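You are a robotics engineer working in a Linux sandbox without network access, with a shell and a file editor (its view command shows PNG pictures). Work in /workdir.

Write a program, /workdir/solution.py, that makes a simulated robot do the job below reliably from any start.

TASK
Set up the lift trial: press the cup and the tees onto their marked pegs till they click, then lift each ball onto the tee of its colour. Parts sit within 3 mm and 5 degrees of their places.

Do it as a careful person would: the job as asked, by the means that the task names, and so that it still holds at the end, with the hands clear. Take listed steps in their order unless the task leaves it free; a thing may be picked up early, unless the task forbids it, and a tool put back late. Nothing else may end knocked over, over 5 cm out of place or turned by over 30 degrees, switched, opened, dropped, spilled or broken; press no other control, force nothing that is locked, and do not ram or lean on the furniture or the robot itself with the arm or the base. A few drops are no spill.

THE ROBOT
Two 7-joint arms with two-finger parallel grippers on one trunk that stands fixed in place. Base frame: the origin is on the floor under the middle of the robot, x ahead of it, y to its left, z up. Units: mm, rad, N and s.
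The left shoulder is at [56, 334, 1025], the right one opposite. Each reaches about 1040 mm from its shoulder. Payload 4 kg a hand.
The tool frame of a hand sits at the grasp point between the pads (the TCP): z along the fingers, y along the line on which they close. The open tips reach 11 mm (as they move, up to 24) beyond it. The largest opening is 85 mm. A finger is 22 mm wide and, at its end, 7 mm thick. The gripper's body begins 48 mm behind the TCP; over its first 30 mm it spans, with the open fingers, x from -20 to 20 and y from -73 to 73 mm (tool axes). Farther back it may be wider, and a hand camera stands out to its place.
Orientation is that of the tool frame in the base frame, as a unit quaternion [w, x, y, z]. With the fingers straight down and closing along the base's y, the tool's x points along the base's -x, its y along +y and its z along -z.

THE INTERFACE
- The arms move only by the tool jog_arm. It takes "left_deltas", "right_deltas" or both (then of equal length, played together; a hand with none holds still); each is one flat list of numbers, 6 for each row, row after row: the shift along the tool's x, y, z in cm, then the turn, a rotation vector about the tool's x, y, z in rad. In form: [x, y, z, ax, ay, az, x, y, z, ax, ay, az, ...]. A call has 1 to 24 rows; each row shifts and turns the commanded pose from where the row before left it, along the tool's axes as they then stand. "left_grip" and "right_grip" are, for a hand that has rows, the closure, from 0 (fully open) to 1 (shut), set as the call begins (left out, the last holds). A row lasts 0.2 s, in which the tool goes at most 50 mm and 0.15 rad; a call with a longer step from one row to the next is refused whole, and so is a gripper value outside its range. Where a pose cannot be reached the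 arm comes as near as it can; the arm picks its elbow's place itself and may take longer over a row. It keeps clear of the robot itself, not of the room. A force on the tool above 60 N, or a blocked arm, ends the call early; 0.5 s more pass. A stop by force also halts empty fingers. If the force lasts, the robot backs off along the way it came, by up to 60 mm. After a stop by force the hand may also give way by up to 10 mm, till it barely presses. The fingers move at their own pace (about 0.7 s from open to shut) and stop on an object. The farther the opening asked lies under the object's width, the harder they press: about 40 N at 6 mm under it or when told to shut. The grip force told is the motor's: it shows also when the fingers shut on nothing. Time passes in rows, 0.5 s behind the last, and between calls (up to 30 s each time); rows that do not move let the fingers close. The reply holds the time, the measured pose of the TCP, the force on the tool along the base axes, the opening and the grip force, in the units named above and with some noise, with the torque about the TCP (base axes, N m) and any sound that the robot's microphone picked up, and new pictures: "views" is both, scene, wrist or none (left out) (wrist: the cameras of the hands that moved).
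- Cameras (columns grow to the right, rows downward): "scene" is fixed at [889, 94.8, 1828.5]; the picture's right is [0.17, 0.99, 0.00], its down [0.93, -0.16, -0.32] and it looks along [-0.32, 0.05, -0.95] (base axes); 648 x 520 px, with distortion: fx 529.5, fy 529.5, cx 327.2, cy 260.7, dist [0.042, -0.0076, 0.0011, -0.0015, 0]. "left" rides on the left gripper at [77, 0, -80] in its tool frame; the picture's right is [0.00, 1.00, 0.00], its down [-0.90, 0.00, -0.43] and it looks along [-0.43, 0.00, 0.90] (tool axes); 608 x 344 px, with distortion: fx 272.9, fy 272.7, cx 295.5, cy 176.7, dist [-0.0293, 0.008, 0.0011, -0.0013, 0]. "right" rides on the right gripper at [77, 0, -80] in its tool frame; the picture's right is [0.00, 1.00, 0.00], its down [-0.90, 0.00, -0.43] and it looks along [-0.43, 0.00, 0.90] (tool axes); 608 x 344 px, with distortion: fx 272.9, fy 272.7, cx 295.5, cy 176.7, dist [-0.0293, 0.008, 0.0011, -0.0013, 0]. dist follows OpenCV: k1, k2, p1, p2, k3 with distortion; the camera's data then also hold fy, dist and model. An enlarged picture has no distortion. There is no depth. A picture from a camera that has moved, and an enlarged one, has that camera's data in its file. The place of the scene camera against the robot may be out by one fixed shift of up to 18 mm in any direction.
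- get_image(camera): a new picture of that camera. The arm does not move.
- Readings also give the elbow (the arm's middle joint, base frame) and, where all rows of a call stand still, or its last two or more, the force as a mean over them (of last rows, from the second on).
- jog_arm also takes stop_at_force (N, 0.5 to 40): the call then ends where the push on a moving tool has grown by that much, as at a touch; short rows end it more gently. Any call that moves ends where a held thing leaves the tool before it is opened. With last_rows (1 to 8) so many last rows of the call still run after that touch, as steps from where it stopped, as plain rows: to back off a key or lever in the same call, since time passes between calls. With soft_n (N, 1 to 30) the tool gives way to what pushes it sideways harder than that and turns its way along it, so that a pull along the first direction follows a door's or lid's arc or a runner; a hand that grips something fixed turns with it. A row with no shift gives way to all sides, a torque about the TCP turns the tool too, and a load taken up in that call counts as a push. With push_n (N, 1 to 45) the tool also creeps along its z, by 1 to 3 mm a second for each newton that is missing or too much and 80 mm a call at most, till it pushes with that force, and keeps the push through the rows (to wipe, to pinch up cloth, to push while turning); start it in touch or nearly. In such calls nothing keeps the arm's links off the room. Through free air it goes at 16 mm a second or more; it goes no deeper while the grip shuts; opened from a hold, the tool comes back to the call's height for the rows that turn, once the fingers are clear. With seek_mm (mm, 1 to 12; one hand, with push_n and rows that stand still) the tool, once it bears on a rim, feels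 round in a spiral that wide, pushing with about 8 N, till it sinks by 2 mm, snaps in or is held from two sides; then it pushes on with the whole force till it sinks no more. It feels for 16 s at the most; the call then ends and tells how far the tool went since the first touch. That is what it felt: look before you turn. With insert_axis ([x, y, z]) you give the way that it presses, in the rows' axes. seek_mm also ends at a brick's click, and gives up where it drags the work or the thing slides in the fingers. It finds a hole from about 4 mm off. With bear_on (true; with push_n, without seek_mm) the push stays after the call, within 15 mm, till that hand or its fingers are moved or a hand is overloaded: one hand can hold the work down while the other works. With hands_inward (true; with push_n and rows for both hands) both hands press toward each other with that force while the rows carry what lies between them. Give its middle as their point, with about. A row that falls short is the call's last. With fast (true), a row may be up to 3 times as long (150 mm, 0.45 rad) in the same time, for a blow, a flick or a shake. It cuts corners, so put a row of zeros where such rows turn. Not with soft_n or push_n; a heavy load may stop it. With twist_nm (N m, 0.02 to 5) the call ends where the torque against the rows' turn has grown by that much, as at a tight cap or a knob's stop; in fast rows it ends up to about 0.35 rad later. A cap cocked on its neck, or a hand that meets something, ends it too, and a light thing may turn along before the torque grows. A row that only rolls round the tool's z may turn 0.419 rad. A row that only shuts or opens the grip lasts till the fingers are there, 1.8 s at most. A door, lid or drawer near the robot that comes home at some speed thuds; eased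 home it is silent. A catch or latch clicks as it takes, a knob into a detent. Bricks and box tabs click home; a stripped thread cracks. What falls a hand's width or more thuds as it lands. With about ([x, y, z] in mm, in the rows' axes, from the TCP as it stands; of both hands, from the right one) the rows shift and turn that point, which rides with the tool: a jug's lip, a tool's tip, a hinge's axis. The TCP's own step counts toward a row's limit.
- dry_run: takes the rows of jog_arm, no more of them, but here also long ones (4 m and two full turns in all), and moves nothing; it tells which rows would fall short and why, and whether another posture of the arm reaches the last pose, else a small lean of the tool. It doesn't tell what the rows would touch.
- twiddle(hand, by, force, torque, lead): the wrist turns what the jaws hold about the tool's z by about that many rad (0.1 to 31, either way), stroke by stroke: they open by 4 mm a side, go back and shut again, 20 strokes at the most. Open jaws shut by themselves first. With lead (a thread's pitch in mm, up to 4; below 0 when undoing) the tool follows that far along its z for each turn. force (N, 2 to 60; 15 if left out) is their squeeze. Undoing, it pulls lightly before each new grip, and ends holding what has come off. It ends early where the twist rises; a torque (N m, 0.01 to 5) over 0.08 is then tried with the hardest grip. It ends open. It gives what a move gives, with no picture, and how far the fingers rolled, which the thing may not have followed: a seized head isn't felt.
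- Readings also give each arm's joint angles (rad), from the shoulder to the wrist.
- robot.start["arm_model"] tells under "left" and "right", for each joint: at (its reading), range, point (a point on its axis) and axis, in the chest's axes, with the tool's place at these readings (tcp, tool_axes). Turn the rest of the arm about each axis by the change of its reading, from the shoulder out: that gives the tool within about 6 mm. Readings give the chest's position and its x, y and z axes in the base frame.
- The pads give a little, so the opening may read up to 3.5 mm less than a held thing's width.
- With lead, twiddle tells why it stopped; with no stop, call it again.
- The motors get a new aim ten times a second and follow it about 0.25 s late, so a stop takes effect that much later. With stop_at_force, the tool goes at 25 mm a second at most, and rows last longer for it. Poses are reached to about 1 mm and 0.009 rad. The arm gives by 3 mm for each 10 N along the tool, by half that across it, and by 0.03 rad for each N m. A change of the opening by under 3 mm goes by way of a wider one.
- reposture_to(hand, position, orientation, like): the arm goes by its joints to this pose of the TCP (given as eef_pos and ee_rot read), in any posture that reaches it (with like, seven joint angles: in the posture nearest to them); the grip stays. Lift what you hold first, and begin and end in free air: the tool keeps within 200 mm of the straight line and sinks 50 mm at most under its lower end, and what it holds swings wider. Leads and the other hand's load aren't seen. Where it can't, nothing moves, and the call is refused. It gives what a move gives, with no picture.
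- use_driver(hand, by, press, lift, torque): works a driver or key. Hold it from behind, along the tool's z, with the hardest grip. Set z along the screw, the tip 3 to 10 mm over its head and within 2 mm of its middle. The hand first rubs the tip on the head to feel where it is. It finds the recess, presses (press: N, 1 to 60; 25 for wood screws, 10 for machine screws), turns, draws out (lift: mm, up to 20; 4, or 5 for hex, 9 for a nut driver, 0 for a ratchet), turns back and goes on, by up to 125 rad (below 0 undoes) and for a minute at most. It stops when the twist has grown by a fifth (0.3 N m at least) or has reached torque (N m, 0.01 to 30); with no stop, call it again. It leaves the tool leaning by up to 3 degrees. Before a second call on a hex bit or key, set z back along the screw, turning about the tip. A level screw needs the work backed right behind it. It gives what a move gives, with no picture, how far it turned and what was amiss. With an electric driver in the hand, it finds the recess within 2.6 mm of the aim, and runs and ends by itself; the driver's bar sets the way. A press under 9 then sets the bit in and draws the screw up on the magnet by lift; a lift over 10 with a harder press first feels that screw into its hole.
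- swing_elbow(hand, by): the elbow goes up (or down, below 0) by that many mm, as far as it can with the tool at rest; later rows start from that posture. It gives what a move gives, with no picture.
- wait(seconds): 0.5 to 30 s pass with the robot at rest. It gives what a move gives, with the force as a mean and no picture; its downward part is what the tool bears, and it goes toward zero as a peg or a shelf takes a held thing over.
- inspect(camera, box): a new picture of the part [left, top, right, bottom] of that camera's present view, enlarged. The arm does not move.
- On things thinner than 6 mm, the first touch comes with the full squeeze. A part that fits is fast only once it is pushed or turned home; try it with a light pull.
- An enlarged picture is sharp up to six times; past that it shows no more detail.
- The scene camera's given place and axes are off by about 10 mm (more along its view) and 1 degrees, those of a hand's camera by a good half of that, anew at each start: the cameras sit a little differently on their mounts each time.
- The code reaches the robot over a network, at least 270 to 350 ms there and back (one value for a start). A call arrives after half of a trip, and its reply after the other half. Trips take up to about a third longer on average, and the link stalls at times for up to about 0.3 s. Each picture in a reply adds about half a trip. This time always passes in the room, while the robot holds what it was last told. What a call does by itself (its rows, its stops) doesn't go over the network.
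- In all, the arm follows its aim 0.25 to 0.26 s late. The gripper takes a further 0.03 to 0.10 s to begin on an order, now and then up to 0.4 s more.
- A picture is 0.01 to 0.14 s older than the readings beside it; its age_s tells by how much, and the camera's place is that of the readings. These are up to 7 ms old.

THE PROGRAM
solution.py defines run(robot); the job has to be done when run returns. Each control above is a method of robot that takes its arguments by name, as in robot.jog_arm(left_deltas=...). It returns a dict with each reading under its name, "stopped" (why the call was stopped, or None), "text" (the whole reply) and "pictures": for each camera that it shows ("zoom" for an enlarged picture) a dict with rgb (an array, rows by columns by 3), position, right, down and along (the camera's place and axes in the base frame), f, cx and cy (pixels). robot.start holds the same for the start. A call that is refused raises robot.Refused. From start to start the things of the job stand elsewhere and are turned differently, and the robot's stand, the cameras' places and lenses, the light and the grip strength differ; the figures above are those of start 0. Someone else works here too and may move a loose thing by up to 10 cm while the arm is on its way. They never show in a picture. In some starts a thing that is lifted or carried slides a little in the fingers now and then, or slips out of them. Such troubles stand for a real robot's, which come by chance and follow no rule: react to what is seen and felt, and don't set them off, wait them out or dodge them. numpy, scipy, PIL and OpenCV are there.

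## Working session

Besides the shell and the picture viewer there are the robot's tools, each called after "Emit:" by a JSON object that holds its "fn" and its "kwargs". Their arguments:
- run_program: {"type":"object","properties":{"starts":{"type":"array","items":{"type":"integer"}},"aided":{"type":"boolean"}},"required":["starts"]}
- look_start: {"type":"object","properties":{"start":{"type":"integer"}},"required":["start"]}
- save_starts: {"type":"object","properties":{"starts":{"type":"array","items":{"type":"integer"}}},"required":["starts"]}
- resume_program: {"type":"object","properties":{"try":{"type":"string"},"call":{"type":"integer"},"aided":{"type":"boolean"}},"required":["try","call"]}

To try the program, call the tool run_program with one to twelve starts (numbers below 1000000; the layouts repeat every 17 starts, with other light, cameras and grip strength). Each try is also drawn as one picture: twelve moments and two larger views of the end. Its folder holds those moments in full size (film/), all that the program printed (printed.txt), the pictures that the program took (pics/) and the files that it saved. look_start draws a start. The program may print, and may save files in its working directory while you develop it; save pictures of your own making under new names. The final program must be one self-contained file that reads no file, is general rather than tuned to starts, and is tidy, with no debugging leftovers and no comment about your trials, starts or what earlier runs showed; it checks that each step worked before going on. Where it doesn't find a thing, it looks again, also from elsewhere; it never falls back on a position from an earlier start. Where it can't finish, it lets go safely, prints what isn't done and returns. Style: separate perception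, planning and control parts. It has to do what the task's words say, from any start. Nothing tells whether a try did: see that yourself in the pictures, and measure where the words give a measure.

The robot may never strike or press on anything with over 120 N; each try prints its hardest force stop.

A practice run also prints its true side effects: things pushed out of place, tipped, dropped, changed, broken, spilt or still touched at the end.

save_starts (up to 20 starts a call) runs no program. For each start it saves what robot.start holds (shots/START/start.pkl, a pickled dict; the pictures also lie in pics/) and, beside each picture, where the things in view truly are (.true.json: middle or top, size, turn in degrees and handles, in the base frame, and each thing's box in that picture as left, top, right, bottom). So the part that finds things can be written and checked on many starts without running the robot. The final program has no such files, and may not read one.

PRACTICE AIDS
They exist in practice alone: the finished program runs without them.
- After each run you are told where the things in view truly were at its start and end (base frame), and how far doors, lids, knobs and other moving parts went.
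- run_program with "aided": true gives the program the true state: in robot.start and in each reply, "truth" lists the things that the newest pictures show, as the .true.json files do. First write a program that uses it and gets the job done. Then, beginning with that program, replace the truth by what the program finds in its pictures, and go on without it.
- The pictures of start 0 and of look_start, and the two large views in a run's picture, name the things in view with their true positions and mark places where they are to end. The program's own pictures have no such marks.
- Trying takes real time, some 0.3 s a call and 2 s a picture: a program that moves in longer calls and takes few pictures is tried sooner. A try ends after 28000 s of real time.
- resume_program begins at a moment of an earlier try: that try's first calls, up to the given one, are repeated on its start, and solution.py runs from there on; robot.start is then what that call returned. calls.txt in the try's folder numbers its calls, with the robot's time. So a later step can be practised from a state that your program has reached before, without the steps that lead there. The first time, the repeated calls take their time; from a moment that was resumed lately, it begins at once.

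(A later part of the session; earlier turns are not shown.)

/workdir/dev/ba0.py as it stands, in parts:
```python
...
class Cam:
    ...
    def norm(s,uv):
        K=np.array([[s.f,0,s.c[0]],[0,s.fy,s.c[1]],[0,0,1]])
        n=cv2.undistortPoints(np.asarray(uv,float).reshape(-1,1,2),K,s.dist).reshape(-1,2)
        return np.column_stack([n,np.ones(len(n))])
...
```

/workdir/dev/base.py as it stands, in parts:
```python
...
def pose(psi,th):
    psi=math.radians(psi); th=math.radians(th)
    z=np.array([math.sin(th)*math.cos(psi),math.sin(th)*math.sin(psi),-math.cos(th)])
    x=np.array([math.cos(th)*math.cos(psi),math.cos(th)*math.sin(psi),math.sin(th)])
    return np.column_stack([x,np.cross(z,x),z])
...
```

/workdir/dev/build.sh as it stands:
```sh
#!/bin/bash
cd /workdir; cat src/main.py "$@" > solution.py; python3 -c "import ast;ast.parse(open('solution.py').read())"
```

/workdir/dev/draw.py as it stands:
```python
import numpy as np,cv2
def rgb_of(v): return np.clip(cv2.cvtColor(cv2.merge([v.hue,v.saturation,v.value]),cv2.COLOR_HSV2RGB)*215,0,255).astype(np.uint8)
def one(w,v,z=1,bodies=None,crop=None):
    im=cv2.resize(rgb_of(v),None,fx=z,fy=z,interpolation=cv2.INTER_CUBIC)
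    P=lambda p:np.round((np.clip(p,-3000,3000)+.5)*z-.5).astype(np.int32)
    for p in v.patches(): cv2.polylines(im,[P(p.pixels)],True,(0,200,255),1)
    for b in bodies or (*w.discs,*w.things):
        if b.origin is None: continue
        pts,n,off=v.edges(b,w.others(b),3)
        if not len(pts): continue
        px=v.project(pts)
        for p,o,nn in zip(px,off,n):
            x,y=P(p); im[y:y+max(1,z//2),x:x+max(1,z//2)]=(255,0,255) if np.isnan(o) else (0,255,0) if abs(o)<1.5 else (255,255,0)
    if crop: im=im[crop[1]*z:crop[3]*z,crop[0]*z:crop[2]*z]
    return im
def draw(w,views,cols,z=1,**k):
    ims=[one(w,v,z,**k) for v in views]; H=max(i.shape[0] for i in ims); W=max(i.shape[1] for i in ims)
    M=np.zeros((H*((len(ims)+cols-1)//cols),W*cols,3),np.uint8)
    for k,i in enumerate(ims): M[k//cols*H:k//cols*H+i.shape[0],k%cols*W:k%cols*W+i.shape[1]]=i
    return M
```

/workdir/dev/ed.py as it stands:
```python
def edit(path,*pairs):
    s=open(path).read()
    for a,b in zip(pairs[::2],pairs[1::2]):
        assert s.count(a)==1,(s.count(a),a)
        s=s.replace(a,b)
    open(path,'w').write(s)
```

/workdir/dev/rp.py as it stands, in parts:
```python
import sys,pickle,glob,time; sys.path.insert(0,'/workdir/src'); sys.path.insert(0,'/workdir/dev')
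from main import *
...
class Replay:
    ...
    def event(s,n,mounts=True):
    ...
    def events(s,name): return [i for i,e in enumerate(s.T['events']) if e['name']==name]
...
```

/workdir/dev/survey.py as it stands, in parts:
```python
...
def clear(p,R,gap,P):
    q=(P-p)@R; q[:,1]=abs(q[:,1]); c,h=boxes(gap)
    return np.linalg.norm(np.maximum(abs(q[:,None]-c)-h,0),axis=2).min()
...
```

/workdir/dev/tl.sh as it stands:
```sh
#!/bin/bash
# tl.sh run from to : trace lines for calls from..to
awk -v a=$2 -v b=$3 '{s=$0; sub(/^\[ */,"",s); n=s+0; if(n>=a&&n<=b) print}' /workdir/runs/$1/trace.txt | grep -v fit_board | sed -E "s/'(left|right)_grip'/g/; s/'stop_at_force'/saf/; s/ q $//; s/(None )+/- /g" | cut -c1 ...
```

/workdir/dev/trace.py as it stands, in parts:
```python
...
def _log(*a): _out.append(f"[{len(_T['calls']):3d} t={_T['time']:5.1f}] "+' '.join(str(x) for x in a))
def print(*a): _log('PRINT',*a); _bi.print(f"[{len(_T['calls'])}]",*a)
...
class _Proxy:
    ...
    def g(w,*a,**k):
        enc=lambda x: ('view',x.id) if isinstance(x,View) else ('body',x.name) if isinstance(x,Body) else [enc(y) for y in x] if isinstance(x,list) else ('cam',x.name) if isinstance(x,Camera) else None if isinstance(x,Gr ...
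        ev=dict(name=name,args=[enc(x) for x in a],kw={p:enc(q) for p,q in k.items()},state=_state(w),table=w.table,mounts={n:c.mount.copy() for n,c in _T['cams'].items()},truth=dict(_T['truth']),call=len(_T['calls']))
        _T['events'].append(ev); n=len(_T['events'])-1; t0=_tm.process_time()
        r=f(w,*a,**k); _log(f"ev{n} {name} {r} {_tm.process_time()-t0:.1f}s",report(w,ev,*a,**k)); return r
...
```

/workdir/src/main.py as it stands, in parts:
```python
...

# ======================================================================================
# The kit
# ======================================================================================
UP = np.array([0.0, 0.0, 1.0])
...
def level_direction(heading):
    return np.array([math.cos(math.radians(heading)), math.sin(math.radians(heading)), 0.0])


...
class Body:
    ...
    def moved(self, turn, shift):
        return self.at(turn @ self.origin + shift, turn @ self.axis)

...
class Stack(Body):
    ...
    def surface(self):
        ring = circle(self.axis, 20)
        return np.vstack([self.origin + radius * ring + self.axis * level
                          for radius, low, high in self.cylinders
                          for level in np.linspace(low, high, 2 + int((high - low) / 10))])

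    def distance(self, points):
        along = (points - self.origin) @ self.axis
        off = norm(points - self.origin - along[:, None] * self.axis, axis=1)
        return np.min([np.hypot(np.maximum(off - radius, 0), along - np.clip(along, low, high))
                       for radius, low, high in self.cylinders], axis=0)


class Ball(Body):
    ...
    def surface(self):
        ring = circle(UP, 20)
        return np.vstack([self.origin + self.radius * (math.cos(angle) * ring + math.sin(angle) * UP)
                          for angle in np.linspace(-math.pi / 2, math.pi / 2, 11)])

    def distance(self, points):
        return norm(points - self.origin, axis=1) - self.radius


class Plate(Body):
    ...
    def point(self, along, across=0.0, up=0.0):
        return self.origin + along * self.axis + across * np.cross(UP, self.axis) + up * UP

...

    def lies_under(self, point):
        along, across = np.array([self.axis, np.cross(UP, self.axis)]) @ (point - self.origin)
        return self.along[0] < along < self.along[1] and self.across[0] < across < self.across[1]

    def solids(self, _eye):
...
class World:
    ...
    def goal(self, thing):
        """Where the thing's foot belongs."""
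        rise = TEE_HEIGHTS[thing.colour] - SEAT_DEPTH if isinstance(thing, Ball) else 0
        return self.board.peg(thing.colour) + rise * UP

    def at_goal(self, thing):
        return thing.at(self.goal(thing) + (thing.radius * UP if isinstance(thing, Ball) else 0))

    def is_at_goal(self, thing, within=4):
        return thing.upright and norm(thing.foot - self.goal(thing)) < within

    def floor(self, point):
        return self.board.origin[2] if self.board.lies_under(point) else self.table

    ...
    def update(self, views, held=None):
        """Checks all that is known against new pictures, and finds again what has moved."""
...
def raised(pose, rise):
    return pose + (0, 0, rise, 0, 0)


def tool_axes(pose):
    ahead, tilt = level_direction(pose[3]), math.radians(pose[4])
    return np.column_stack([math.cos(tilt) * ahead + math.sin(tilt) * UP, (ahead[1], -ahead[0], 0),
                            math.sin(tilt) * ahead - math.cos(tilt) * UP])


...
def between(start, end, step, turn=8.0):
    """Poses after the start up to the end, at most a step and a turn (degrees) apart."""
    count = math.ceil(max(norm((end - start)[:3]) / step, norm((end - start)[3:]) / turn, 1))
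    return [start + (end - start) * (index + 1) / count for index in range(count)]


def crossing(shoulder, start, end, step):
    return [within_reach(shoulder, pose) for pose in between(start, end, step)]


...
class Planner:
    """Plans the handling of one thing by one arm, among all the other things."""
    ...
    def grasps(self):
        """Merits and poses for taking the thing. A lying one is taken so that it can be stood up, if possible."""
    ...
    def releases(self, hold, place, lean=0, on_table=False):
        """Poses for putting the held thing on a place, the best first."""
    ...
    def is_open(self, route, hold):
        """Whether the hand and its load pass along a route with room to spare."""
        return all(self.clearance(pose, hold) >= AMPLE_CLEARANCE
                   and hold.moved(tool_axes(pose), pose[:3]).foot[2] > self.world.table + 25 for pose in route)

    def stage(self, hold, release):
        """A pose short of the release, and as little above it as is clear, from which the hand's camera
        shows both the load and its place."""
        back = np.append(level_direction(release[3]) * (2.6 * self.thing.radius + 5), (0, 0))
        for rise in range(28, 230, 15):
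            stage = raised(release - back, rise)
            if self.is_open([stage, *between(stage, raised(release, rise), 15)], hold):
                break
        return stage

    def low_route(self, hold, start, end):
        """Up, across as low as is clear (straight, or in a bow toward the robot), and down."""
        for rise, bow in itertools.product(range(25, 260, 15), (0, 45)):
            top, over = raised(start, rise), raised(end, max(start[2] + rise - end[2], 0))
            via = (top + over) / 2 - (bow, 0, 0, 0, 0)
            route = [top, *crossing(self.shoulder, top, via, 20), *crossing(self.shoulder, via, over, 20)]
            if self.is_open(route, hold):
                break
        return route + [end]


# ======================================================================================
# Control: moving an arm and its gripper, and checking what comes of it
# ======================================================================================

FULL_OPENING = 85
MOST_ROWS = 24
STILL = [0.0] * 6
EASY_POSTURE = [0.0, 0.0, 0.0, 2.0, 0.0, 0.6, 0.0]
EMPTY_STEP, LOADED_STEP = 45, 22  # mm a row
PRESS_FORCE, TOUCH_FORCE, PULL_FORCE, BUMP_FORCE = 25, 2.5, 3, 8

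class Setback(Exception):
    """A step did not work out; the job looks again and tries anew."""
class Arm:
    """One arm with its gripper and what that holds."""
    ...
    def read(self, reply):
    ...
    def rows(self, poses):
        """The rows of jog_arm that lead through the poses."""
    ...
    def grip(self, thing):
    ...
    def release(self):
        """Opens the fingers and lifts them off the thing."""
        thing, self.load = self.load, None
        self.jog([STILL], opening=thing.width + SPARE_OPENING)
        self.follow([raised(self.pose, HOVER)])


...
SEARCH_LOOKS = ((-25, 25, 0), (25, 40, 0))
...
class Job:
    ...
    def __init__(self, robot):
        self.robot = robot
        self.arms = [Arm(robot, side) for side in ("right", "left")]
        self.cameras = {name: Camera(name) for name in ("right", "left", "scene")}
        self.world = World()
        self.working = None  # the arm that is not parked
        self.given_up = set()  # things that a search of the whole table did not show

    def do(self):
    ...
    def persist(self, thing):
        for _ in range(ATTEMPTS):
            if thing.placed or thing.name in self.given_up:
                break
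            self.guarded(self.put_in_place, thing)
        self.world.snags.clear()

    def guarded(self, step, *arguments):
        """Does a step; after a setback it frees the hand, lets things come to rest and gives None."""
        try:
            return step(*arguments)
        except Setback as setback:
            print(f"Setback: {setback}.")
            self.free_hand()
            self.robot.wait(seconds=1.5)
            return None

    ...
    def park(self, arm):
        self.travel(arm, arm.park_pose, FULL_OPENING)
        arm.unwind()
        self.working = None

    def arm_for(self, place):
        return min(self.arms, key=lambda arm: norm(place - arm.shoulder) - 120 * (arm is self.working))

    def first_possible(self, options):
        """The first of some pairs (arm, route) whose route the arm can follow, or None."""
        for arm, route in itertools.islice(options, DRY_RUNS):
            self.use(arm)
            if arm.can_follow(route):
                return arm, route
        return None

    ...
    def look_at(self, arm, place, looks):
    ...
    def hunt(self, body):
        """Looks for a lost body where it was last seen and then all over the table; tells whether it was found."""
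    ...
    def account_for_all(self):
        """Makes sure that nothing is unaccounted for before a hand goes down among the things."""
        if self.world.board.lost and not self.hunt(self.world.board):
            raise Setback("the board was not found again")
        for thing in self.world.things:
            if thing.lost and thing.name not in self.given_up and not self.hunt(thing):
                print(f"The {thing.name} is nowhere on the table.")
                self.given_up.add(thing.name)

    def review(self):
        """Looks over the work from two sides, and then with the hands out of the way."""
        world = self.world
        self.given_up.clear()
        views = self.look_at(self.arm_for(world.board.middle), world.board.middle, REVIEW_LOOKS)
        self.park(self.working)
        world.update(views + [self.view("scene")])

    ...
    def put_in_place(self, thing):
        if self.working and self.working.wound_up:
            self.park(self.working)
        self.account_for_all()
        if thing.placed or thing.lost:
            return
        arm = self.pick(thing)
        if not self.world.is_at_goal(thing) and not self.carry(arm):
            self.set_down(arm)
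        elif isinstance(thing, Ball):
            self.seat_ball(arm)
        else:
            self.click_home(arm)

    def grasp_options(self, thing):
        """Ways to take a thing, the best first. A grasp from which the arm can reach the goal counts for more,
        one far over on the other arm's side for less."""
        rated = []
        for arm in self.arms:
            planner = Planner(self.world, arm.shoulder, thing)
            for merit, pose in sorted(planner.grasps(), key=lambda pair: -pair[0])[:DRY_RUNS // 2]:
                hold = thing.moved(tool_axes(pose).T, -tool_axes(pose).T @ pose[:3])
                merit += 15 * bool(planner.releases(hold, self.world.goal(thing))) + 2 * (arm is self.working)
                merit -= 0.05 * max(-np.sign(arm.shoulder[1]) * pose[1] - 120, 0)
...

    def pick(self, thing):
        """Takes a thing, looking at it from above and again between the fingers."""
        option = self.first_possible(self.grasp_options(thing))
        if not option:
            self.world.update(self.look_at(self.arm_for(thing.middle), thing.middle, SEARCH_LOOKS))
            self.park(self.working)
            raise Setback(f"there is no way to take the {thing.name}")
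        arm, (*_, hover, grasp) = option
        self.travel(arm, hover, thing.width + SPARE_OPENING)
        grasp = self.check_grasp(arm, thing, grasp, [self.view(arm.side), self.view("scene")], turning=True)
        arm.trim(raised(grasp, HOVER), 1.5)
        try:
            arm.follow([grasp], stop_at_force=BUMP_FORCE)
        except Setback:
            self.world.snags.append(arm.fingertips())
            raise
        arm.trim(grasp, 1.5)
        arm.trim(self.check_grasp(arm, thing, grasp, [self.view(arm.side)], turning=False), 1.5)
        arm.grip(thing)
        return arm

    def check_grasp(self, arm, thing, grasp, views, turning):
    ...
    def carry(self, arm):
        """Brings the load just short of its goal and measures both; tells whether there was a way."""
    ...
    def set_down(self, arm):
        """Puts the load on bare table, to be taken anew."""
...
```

```bash
cd /workdir; dev/tl.sh 016_start131 42 72 220; grep -n "=====\|PRINT" runs/016_start131/trace.txt | cut -c1-80 | sed -n 1,30p; dev/tl.sh 016_start129 55 70 200 | grep -v jog
```

```text
[ 42 t=113.2] ev9 update - 0.1s  | board 0.94 | - 0.97 - 0.94 0.97 0.86
[ 42 t=113.2] ev10 refine True 0.1s cup:[-0.4, -1.3, 0.0] match 0.97 moved [-0.1, -0.1, -0.1]
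[ 43 t=115.9] jog right 1 {g: 1.0} [614.4, -227.6, 787.7] gap 54.5 F [0.2, 0.6, -0.5]
[ 45 t=119.0] jog right 9 {} [664.2, -158.9, 856.7] gap 54.5 F [-0.7, 0.1, -0.3] q [-0.1, 0.2, 0.2, -0.1]
[ 47 t=119.0] ev11 refine_held True 0.1s cup:[-0.5, -0.9, -0.5] match 0.96 moved [0.3, 0.9, -0.4] axis [0.002, -0.001, 1.0]
[ 47 t=119.0] ev12 update - 0.3s  | board 0.96 | 0.89 0.93 0.94 0.88 0.92 0.96 0.98 0.92 0.93 0.97 0.95
[ 48 t=122.6] jog right 4 {} [740.5, -134.4, 855.6] gap 44.0 F [0.0, 0.1, 0.6]
[ 48 t=122.6] PRINT Setback: the cup slipped out of the fingers.
[ 49 t=123.6] jog right 2 {} [740.7, -134.2, 856.2] gap 0.2 F [0.1, 0.3, 0.4] q  stopped in row 1 (right hand): the held thing left the tool; the commanded pose is now the measured one
[ 49 t=123.6] PRINT Setback: the right hand was stopped: stopped in row 1 (right hand): the held thing left the tool; the commanded pose is now the measured one.
[ 50 t=125.9] ===== cup
[ 51 t=127.3] jog right 3 {} [740.6, -134.3, 960.1] gap 0.2 F [0.5, 0.3, 0.3]
[ 52 t=130.3] jog right 11 {g: 0.0} [500.9, -428.8, 1022.1] gap 85.2 F [0.9, -0.3, 0.5] q [-0.2, -0.3, 0.6, 0.5]
[ 53 t=131.6] reposture_to right [501.0, -428.6, 1022.0] [-0.55, 0.075, -0.229, 2.012, -0.269, 0.569, 0.52]
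[ 54 t=131.6] ev14 update - 2.0s  | board 0.98 | 0.89 0.93 0.95 0.89 0.92 ? 0.96 0.92 0.25 0.97 0.99
[ 56 t=137.4] jog right 9 {g: 0.0} [643.4, -145.2, 959.9] gap 85.2 F [-0.5, 0.6, 0.0] q [0.2, 0.2, 0.7, -0.6]
[ 59 t=140.8] jog right 8 {g: 0.0} [609.5, -204.0, 956.5] gap 85.2 F [0.5, 0.5, 0.6] q [-0.9, 0.1, 0.3, 0.6]
[ 61 t=140.8] ev15 update - 7.5s cup:[-3.7, -0.0, 1.1] axis [-0.99, 0.05, 0.11] true tilt 92 green tee:[-0.2, -0.9, -0.5] | board 0.97 | 0.90 0.83 0.94 0.89 0.91 0.66 0.93 0.92 0.95 0.97 0.92
[ 63 t=152.5] jog right 8 {g: 0.0} [639.6, -136.4, 958.5] gap 85.2 F [1.0, 0.0, 0.6] q [0.2, 0.2, 0.7, -0.6]
[ 66 t=155.8] jog right 8 {g: 0.0} [605.6, -201.6, 957.6] gap 85.2 F [0.5, 1.0, 0.8] q [-0.9, 0.1, 0.3, 0.6]
[ 67 t=155.8] ev16 update - 0.3s  | board 0.97 | - 0.71 - 0.89 0.73 0.94 0.91 0.94 0.96 0.92
[ 68 t=159.2] jog right 8 {g: 0.0} [501.7, -431.0, 1025.3] gap 85.2 F [-0.4, 0.0, -0.2] q [-0.8, -0.1, 0.6, 0.4]
[ 69 t=161.9] reposture_to right [501.5, -430.9, 1025.6] [-0.557, 0.075, -0.227, 2.0, -0.276, 0.585, 0.531]
[ 69 t=161.9] PRINT Setback: there is no way to take the cup.
[ 70 t=164.2] ===== cup
[ 72 t=167.6] jog right 9 {g: 0.0} [638.2, -138.3, 961.0] gap 85.2 F [0.6, 0.1, 0.3] q [0.2, 0.1, 0.7, -0.6]
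24:[ 34 t= 72.8] ===== cup
39:[ 48 t=122.6] PRINT Setback: the cup slipped out of the fingers.
41:[ 49 t=123.6] PRINT Setback: the right hand was stopped: stopped in row 1 (ri
42:[ 50 t=125.9] ===== cup
55:[ 69 t=161.9] PRINT Setback: there is no way to take the cup.
56:[ 70 t=164.2] ===== cup
62:[ 78 t=177.0] PRINT Setback: there is no way to take the cup.
63:[ 79 t=179.3] ===== cup
69:[ 87 t=191.8] PRINT Setback: there is no way to take the cup.
70:[ 88 t=194.1] ===== cup
76:[ 96 t=206.7] PRINT Setback: there is no way to take the cup.
77:[ 97 t=209.1] ===== cup
83:[105 t=222.1] PRINT Setback: there is no way to take the cup.
84:[106 t=224.4] ===== red tee
105:[126 t=259.1] ===== yellow tee
130:[150 t=293.7] ===== green tee
151:[170 t=325.3] ===== blue tee
173:[191 t=357.3] ===== purple tee
198:[219 t=400.3] ===== cup
219:[239 t=441.7] ===== red ball
240:[259 t=472.3] ===== yellow ball
261:[279 t=505.1] ===== green ball
283:[300 t=536.6] ===== blue ball
306:[322 t=571.2] ===== purple ball
333:[352 t=625.2] PRINT The lift trial is set up.
[ 55 t=142.5] reposture_to right [499.4, -431.5, 1026.1] [-0.421, 0.063, -0.082, 2.009, -0.291, 0.588, 0.545]
[ 59 t=147.1] ev14 update - 0.6s red tee:[-10.2, 37.8, -0.2] | board 0.90 | 0.90 - 0.96 0.84 - 0.86 0.75 0.94 0.97 0.96
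[ 59 t=147.1] ev15 refine True 0.1s red tee:[-10.2, 37.8, -0.2] match 0.98 moved [-0.0, 0.0, 0.0]
[ 59 t=147.1] PRINT Setback: the red tee has moved.
[ 61 t=152.4] ===== red tee
[ 66 t=158.0] ev16 update - 0.3s red tee:[0.2, -0.6, -0.2] | board 0.92 | 0.89 0.89 0.96 0.85 - 0.80 0.96 - 0.92 0.95 0.96
[ 66 t=158.0] ev17 refine True 0.0s red tee:[0.2, -0.6, -0.2] match 0.96 moved [0.0, -0.0, 0.0]
[ 66 t=158.0] PRINT Setback: the red tee has moved.
[ 68 t=163.0] ===== red tee
```

```bash
cd /workdir && cat > /tmp/e.py <<'E'
import sys; sys.path.insert(0,'/workdir/dev')
from ed import edit
s=open('/workdir/src/main.py').read()
a=s.index('    def stage(self, hold, release):'); b=s.index('# ======================================================================================\n# Control')
new='''    def stage(self, hold, release):
        """A pose short of the release, and as little above it as is clear, from which the hand's camera shows
        both the load and its place. If there is room, the load is over bare table there."""
        ahead = np.append(level_direction(release[3]), (0, 0))
        for rise, back in itertools.product(range(28, 230, 15), (65 + self.thing.radius, 5 + 2.6 * self.thing.radius)):
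            stage = raised(release - back * ahead, rise)
            if self.is_open([stage, *between(stage, raised(release, rise), 15)], hold):
                break
        return stage

    def low_route(self, hold, start, end):
        """Up, across as low as is clear, and down. It leads round the board's end rather than over the board,
        where a falling load would bounce away."""
        board, margin = self.world.board, self.thing.radius + 15
        corners = [board.point(along, across) for along in np.add(board.along, (-margin, margin))
                   for across in np.add(board.across, (-margin, margin))]
        corner = min(corners, key=lambda corner: norm(corner - start[:3]) + norm(corner - self.shoulder))
        to_corner, from_corner = norm((corner - start[:3])[:2]), norm((corner - end[:3])[:2])
        round_about = any(board.lies_under(pose[:3], margin - 5) for pose in between(start, end, 15)[1:-1])
        for rise, detour in itertools.product(range(25, 260, 15), (round_about, False)):
            top, over = raised(start, rise), raised(end, max(start[2] + rise - end[2], 0))
            via = top + (over - top) * to_corner / (to_corner + from_corner)
            if detour:
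                via[:2] = corner[:2]
            route = [top, *crossing(self.shoulder, top, via, 20), *crossing(self.shoulder, via, over, 20)]
            if self.is_open(route, hold):
                break
        return route + [end]


'''
open('/workdir/src/main.py','w').write(s[:a]+new+s[b:])
E
echo
```

```text
(no output)
```

```bash
cd /workdir && cat > /tmp/e.py <<'E'
import sys; sys.path.insert(0,'/workdir/dev')
from ed import edit
s=open('/workdir/src/main.py').read()
a=s.index('    def stage(self, hold, release):'); b=s.index('# ======================================================================================\n# Control')
new='''    def stage(self, hold, release):
        """A pose short of the release, and as little above it as is clear, from which the hand's camera shows
        both the load and its place. If there is room, the load is over bare table there."""
        ahead, radius = np.append(level_direction(release[3]), (0, 0)), self.thing.radius
        for rise, back in itertools.product(range(28, 230, 15), (radius + 65, 2.6 * radius + 5)):
            stage = raised(release - back * ahead, rise)
            if self.is_open([stage, *between(stage, raised(release, rise), 15)], hold):
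                break
        return stage

    def low_route(self, hold, start, end):
        """Up, across as low as is clear, and down. If it can, it keeps to the table in front of the board,
        where a load that falls does not bounce away."""
        corner = self.world.board.in_front(start[:3], self.thing.radius + 15)[:2]
        share = norm(corner - start[:2]) / (norm(corner - start[:2]) + norm(corner - end[:2]) + 1)
        for rise, detour in itertools.product(range(25, 260, 15), (True, False)):
            top, over = raised(start, rise), raised(end, max(start[2] + rise - end[2], 0))
            via = top + share * (over - top)
            via[:2] = corner if detour else via[:2]
            route = [top, *crossing(self.shoulder, top, via, 20), *crossing(self.shoulder, via, over, 20)]
            if self.is_open(route, hold):
                break
        return route + [end]


'''
open('/workdir/src/main.py','w').write(s[:a]+new+s[b:])
edit('/workdir/src/main.py',
'''    def lies_under(self, point):
        along, across = np.array([self.axis, np.cross(UP, self.axis)]) @ (point - self.origin)
        return self.along[0] < along < self.along[1] and self.across[0] < across < self.across[1]
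''','''    def coordinates(self, point):
        return np.array([self.axis, np.cross(UP, self.axis)]) @ (point - self.origin)

    def lies_under(self, point):
        along, across = self.coordinates(point)
        return self.along[0] < along < self.along[1] and self.across[0] < across < self.across[1]

    def in_front(self, point, margin):
        """The place nearest to a point that is alongside the plate, on the robot's side, by a margin or more."""
        along, across = self.coordinates(point)
        low, high = np.add(self.across, (-margin, margin))
        across = min(across, low) if self.coordinates(np.zeros(3))[1] < 0 else max(across, high)
        return self.point(np.clip(along, *np.add(self.along, (-margin, margin))), across)
''',
'''        self.given_up = set()  # things that a search of the whole table did not show
''','''        self.postponed = set()  # things that are left for the next round
''',
'''            if thing.placed or thing.name in self.given_up:''','''            if thing.placed or thing in self.postponed:''',
'''            if thing.lost and thing.name not in self.given_up and not self.hunt(thing):
                print(f"The {thing.name} is nowhere on the table.")
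                self.given_up.add(thing.name)
''','''            if thing.lost and thing not in self.postponed and not self.hunt(thing):
                self.postpone(thing, "it is nowhere to be seen")
''',
'''        self.given_up.clear()
''','''        self.postponed.clear()
''',
'''    def guarded(self, step, *arguments):
''','''    def postpone(self, thing, reason):
        print(f"The {thing.name} is left for later: {reason}.")
        self.postponed.add(thing)

    def guarded(self, step, *arguments):
''',
'''        if thing.placed or thing.lost:
            return
        arm = self.pick(thing)
        if not self.world.is_at_goal(thing) and not self.carry(arm):
            self.set_down(arm)
        elif isinstance(thing, Ball):
''','''        if thing.placed or thing.lost:
            return
        if not self.world.goal_is_free(thing):
            self.postpone(thing, "something lies on its place")
            return
        option = self.first_possible(self.grasp_options(thing))
        if not option:
            self.world.update(self.look_at(self.arm_for(thing.middle), thing.middle, SEARCH_LOOKS))
            self.park(self.working)
            option = not thing.lost and self.first_possible(self.grasp_options(thing))
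        if not option:
            self.postpone(thing, "there is no way to take it")
            return
        arm, (*_, hover, grasp) = option
        self.pick(arm, thing, hover, grasp)
        if not self.world.is_at_goal(thing) and not self.carry(arm):
            self.set_down(arm)
        elif isinstance(thing, Ball):
''',
'''    def pick(self, thing):
        """Takes a thing, looking at it from above and again between the fingers."""
        option = self.first_possible(self.grasp_options(thing))
        if not option:
            self.world.update(self.look_at(self.arm_for(thing.middle), thing.middle, SEARCH_LOOKS))
            self.park(self.working)
            raise Setback(f"there is no way to take the {thing.name}")
        arm, (*_, hover, grasp) = option
''','''    def pick(self, arm, thing, hover, grasp):
        """Takes a thing, looking at it from above and again between the fingers."""
''',
'''        arm.grip(thing)
        return arm
''','''        arm.grip(thing)
''',
'''    def floor(self, point):
''','''    def goal_is_free(self, thing):
        room = self.at_goal(thing)
        return all(room.distance(other.surface()).min() > 1 for other in self.things
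                   if other is not thing and not other.lost and not other.placed)

    def floor(self, point):
''')
E
dev/py /tmp/e.py; cat > /tmp/a.py <<'E'
from rp import *
import time
for run in ('016_start124','016_start128','016_start135'):
    R=Replay(run); print(run)
    calls=R.T['calls']
    seen=set()
    for e in R.events('refine')[1::2]:
        w,args,kw=R.event(e); t=args[0]
        n,k,r=calls[R.e['call']-1]; side='left' if R.T['views'][args[1][0].id]['cam']=='left' else 'right'
        sh=np.array([56,334 if side=='left' else -334,1025.])
        t0=time.process_time()
        P=Planner(w,sh,t); m,g=max(P.grasps(),key=lambda x:x[0])
        hold=t.moved(tool_axes(g).T,-tool_axes(g).T@g[:3])
        rel=P.releases(hold,w.goal(t))[0]; st=P.stage(hold,rel); route=P.low_route(hold,g,st)
        feet=np.array([hold.moved(tool_axes(p),p[:3]).foot for p in route])
        print(f"{t.name:12s} from {g[:2].round()} head {rel[3]:5.0f} stage across {w.board.coordinates(st[:3])[1]:5.0f} rise {st[2]-rel[2]:4.0f} top foot {feet[:,2].max()-w.table:4.0f} first {feet[0,2]-w.table:4.0f} over board {sum(w.board.lies_under(f) for f in feet)} n {len(route)} free {w.goal_is_free(t)} {time.process_time()-t0:.1f}s")
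E
dev/py /tmp/a.py
```

```text
016_start124
cup          from [ 641. -245.] head    16 stage across   -92 rise   88 top foot   99 first   85 over board 0 n 7 free True 0.8s
red tee      from [612. -16.] head    36 stage across   -69 rise   28 top foot   70 first   70 over board 0 n 11 free True 0.6s
yellow tee   from [658.  60.] head    33 stage across   -70 rise   28 top foot   40 first   40 over board 0 n 4 free True 0.4s
green tee    from [ 650. -147.] head    29 stage across   -73 rise   28 top foot   39 first   25 over board 0 n 11 free True 0.5s
blue tee     from [ 711. -265.] head    25 stage across   -75 rise   28 top foot   40 first   40 over board 0 n 14 free True 0.6s
purple tee   from [ 702. -343.] head    21 stage across   -78 rise   28 top foot   39 first   25 over board 0 n 16 free True 0.4s
red ball     from [750. 365.] head   -44 stage across   -66 rise   28 top foot   71 first   67 over board 0 n 11 free True 0.7s
yellow ball  from [710. 314.] head   -48 stage across   -61 rise   28 top foot   96 first   37 over board 0 n 11 free True 0.8s
green ball   from [725. 414.] head   -43 stage across   -67 rise   28 top foot  121 first   38 over board 0 n 19 free True 0.6s
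blue ball    from [684. 364.] head   -47 stage across   -63 rise   28 top foot  146 first   36 over board 0 n 19 free True 0.6s
purple ball  from [774. 306.] head   -40 stage across   -69 rise   28 top foot  171 first   36 over board 0 n 23 free True 0.4s
016_start128
cup          from [ 619. -262.] head   -15 stage across   -78 rise   88 top foot  145 first  145 over board 0 n 10 free True 0.7s
red tee      from [641.   8.] head    35 stage across   -43 rise   28 top foot   70 first   70 over board 2 n 10 free True 0.7s
yellow tee   from [646.  86.] head    31 stage across   -72 rise   28 top foot   40 first   40 over board 0 n 6 free True 0.4s
green tee    from [640. -89.] head    28 stage across   -75 rise   28 top foot   39 first   25 over board 0 n 8 free True 0.6s
blue tee     from [ 747. -254.] head    24 stage across   -77 rise   28 top foot   40 first   40 over board 0 n 15 free True 0.5s
purple tee   from [ 626. -187.] head    20 stage across   -79 rise   28 top foot   39 first   25 over board 0 n 8 free True 0.5s
red ball     from [709. 301.] head   -45 stage across   -62 rise   28 top foot   71 first   52 over board 0 n 8 free True 0.9s
yellow ball  from [661. 258.] head   -50 stage across   -57 rise   28 top foot   96 first   38 over board 0 n 9 free True 0.8s
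green ball   from [693. 353.] head   -44 stage across   -64 rise   28 top foot  121 first   38 over board 0 n 17 free True 0.7s
blue ball    from [644. 311.] head   -48 stage across   -59 rise   28 top foot  146 first   37 over board 0 n 18 free True 0.6s
purple ball  from [723. 239.] head   -42 stage across   -66 rise   28 top foot  171 first   36 over board 0 n 20 free True 0.5s
016_start135
cup          from [ 592. -197.] head    15 stage across   -93 rise   43 top foot   54 first   40 over board 0 n 7 free True 0.4s
red tee      from [620. -12.] head    35 stage across   -71 rise   28 top foot   70 first   70 over board 0 n 15 free True 0.4s
yellow tee   from [585.  67.] head    32 stage across   -72 rise   28 top foot   40 first   40 over board 0 n 13 free True 0.4s
green tee    from [568.   2.] head    28 stage across   -74 rise   28 top foot   40 first   40 over board 0 n 9 free True 0.3s
blue tee     from [ 705. -257.] head    24 stage across   -77 rise   28 top foot   39 first   25 over board 0 n 13 free True 0.5s
purple tee   from [ 663. -329.] head    20 stage across   -79 rise   28 top foot   40 first   40 over board 0 n 14 free True 0.3s
red ball     from [678. 325.] head   -45 stage across   -63 rise   28 top foot   71 first   38 over board 0 n 12 free True 0.6s
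yellow ball  from [618. 335.] head   -49 stage across   -58 rise   28 top foot   96 first   68 over board 0 n 13 free True 0.6s
green ball   from [709. 378.] head   -43 stage across   -65 rise   28 top foot  121 first   38 over board 0 n 18 free True 0.5s
blue ball    from [644. 382.] head   -47 stage across   -60 rise   28 top foot  146 first   52 over board 0 n 21 free True 0.5s
purple ball  from [647. 276.] head   -41 stage across   -67 rise   28 top foot  171 first   37 over board 0 n 20 free True 0.4s
```

```bash
cd /workdir && cat > dev/faults.py <<'E'


# ---------------- development add-on: drops things on purpose to exercise the recovery ----------------
_F={'rng':None,'n':{},'left':None}
P_PART,P_BALL,MOST=0.35,0.25,1
_grip=Arm.grip
def _grip2(s,thing):
    _F['left']=None
    _grip(s,thing)
    if _F['rng'] is None: _F['rng']=np.random.default_rng(int(abs(np.sum(s.robot.start['left_eef_pos'])*10)+np.sum(s.robot.start['pictures']['scene']['rgb'][::50,::50])))
    rng=_F['rng']
    if _F['n'].get(thing.name,0)<MOST and rng.random()<(P_BALL if isinstance(thing,Ball) else P_PART):
        _F['left']=int(rng.integers(2,20))
    _F['n'][thing.name]=_F['n'].get(thing.name,0)+1
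Arm.grip=_grip2
_jog=Arm.jog
def _jog2(s,rows,opening=None,**o):
    if s.load and _F['left'] is not None and not o:
        k=_F['left']
        if k<=len(rows):
            _F['left']=None
            _jog(s,rows[:k]); _log('DROP',s.load.name,np.round(s.load.foot).tolist())
            _jog(s,[STILL],opening=s.load.width+14)
            _jog(s,[STILL],opening=0)
            raise Setback('drop did not work')
        _F['left']-=len(rows)
    return _jog(s,rows,opening,**o)
Arm.jog=_jog2
E
dev/build.sh dev/trace.py dev/faults.py
```

```text
(no output)
```

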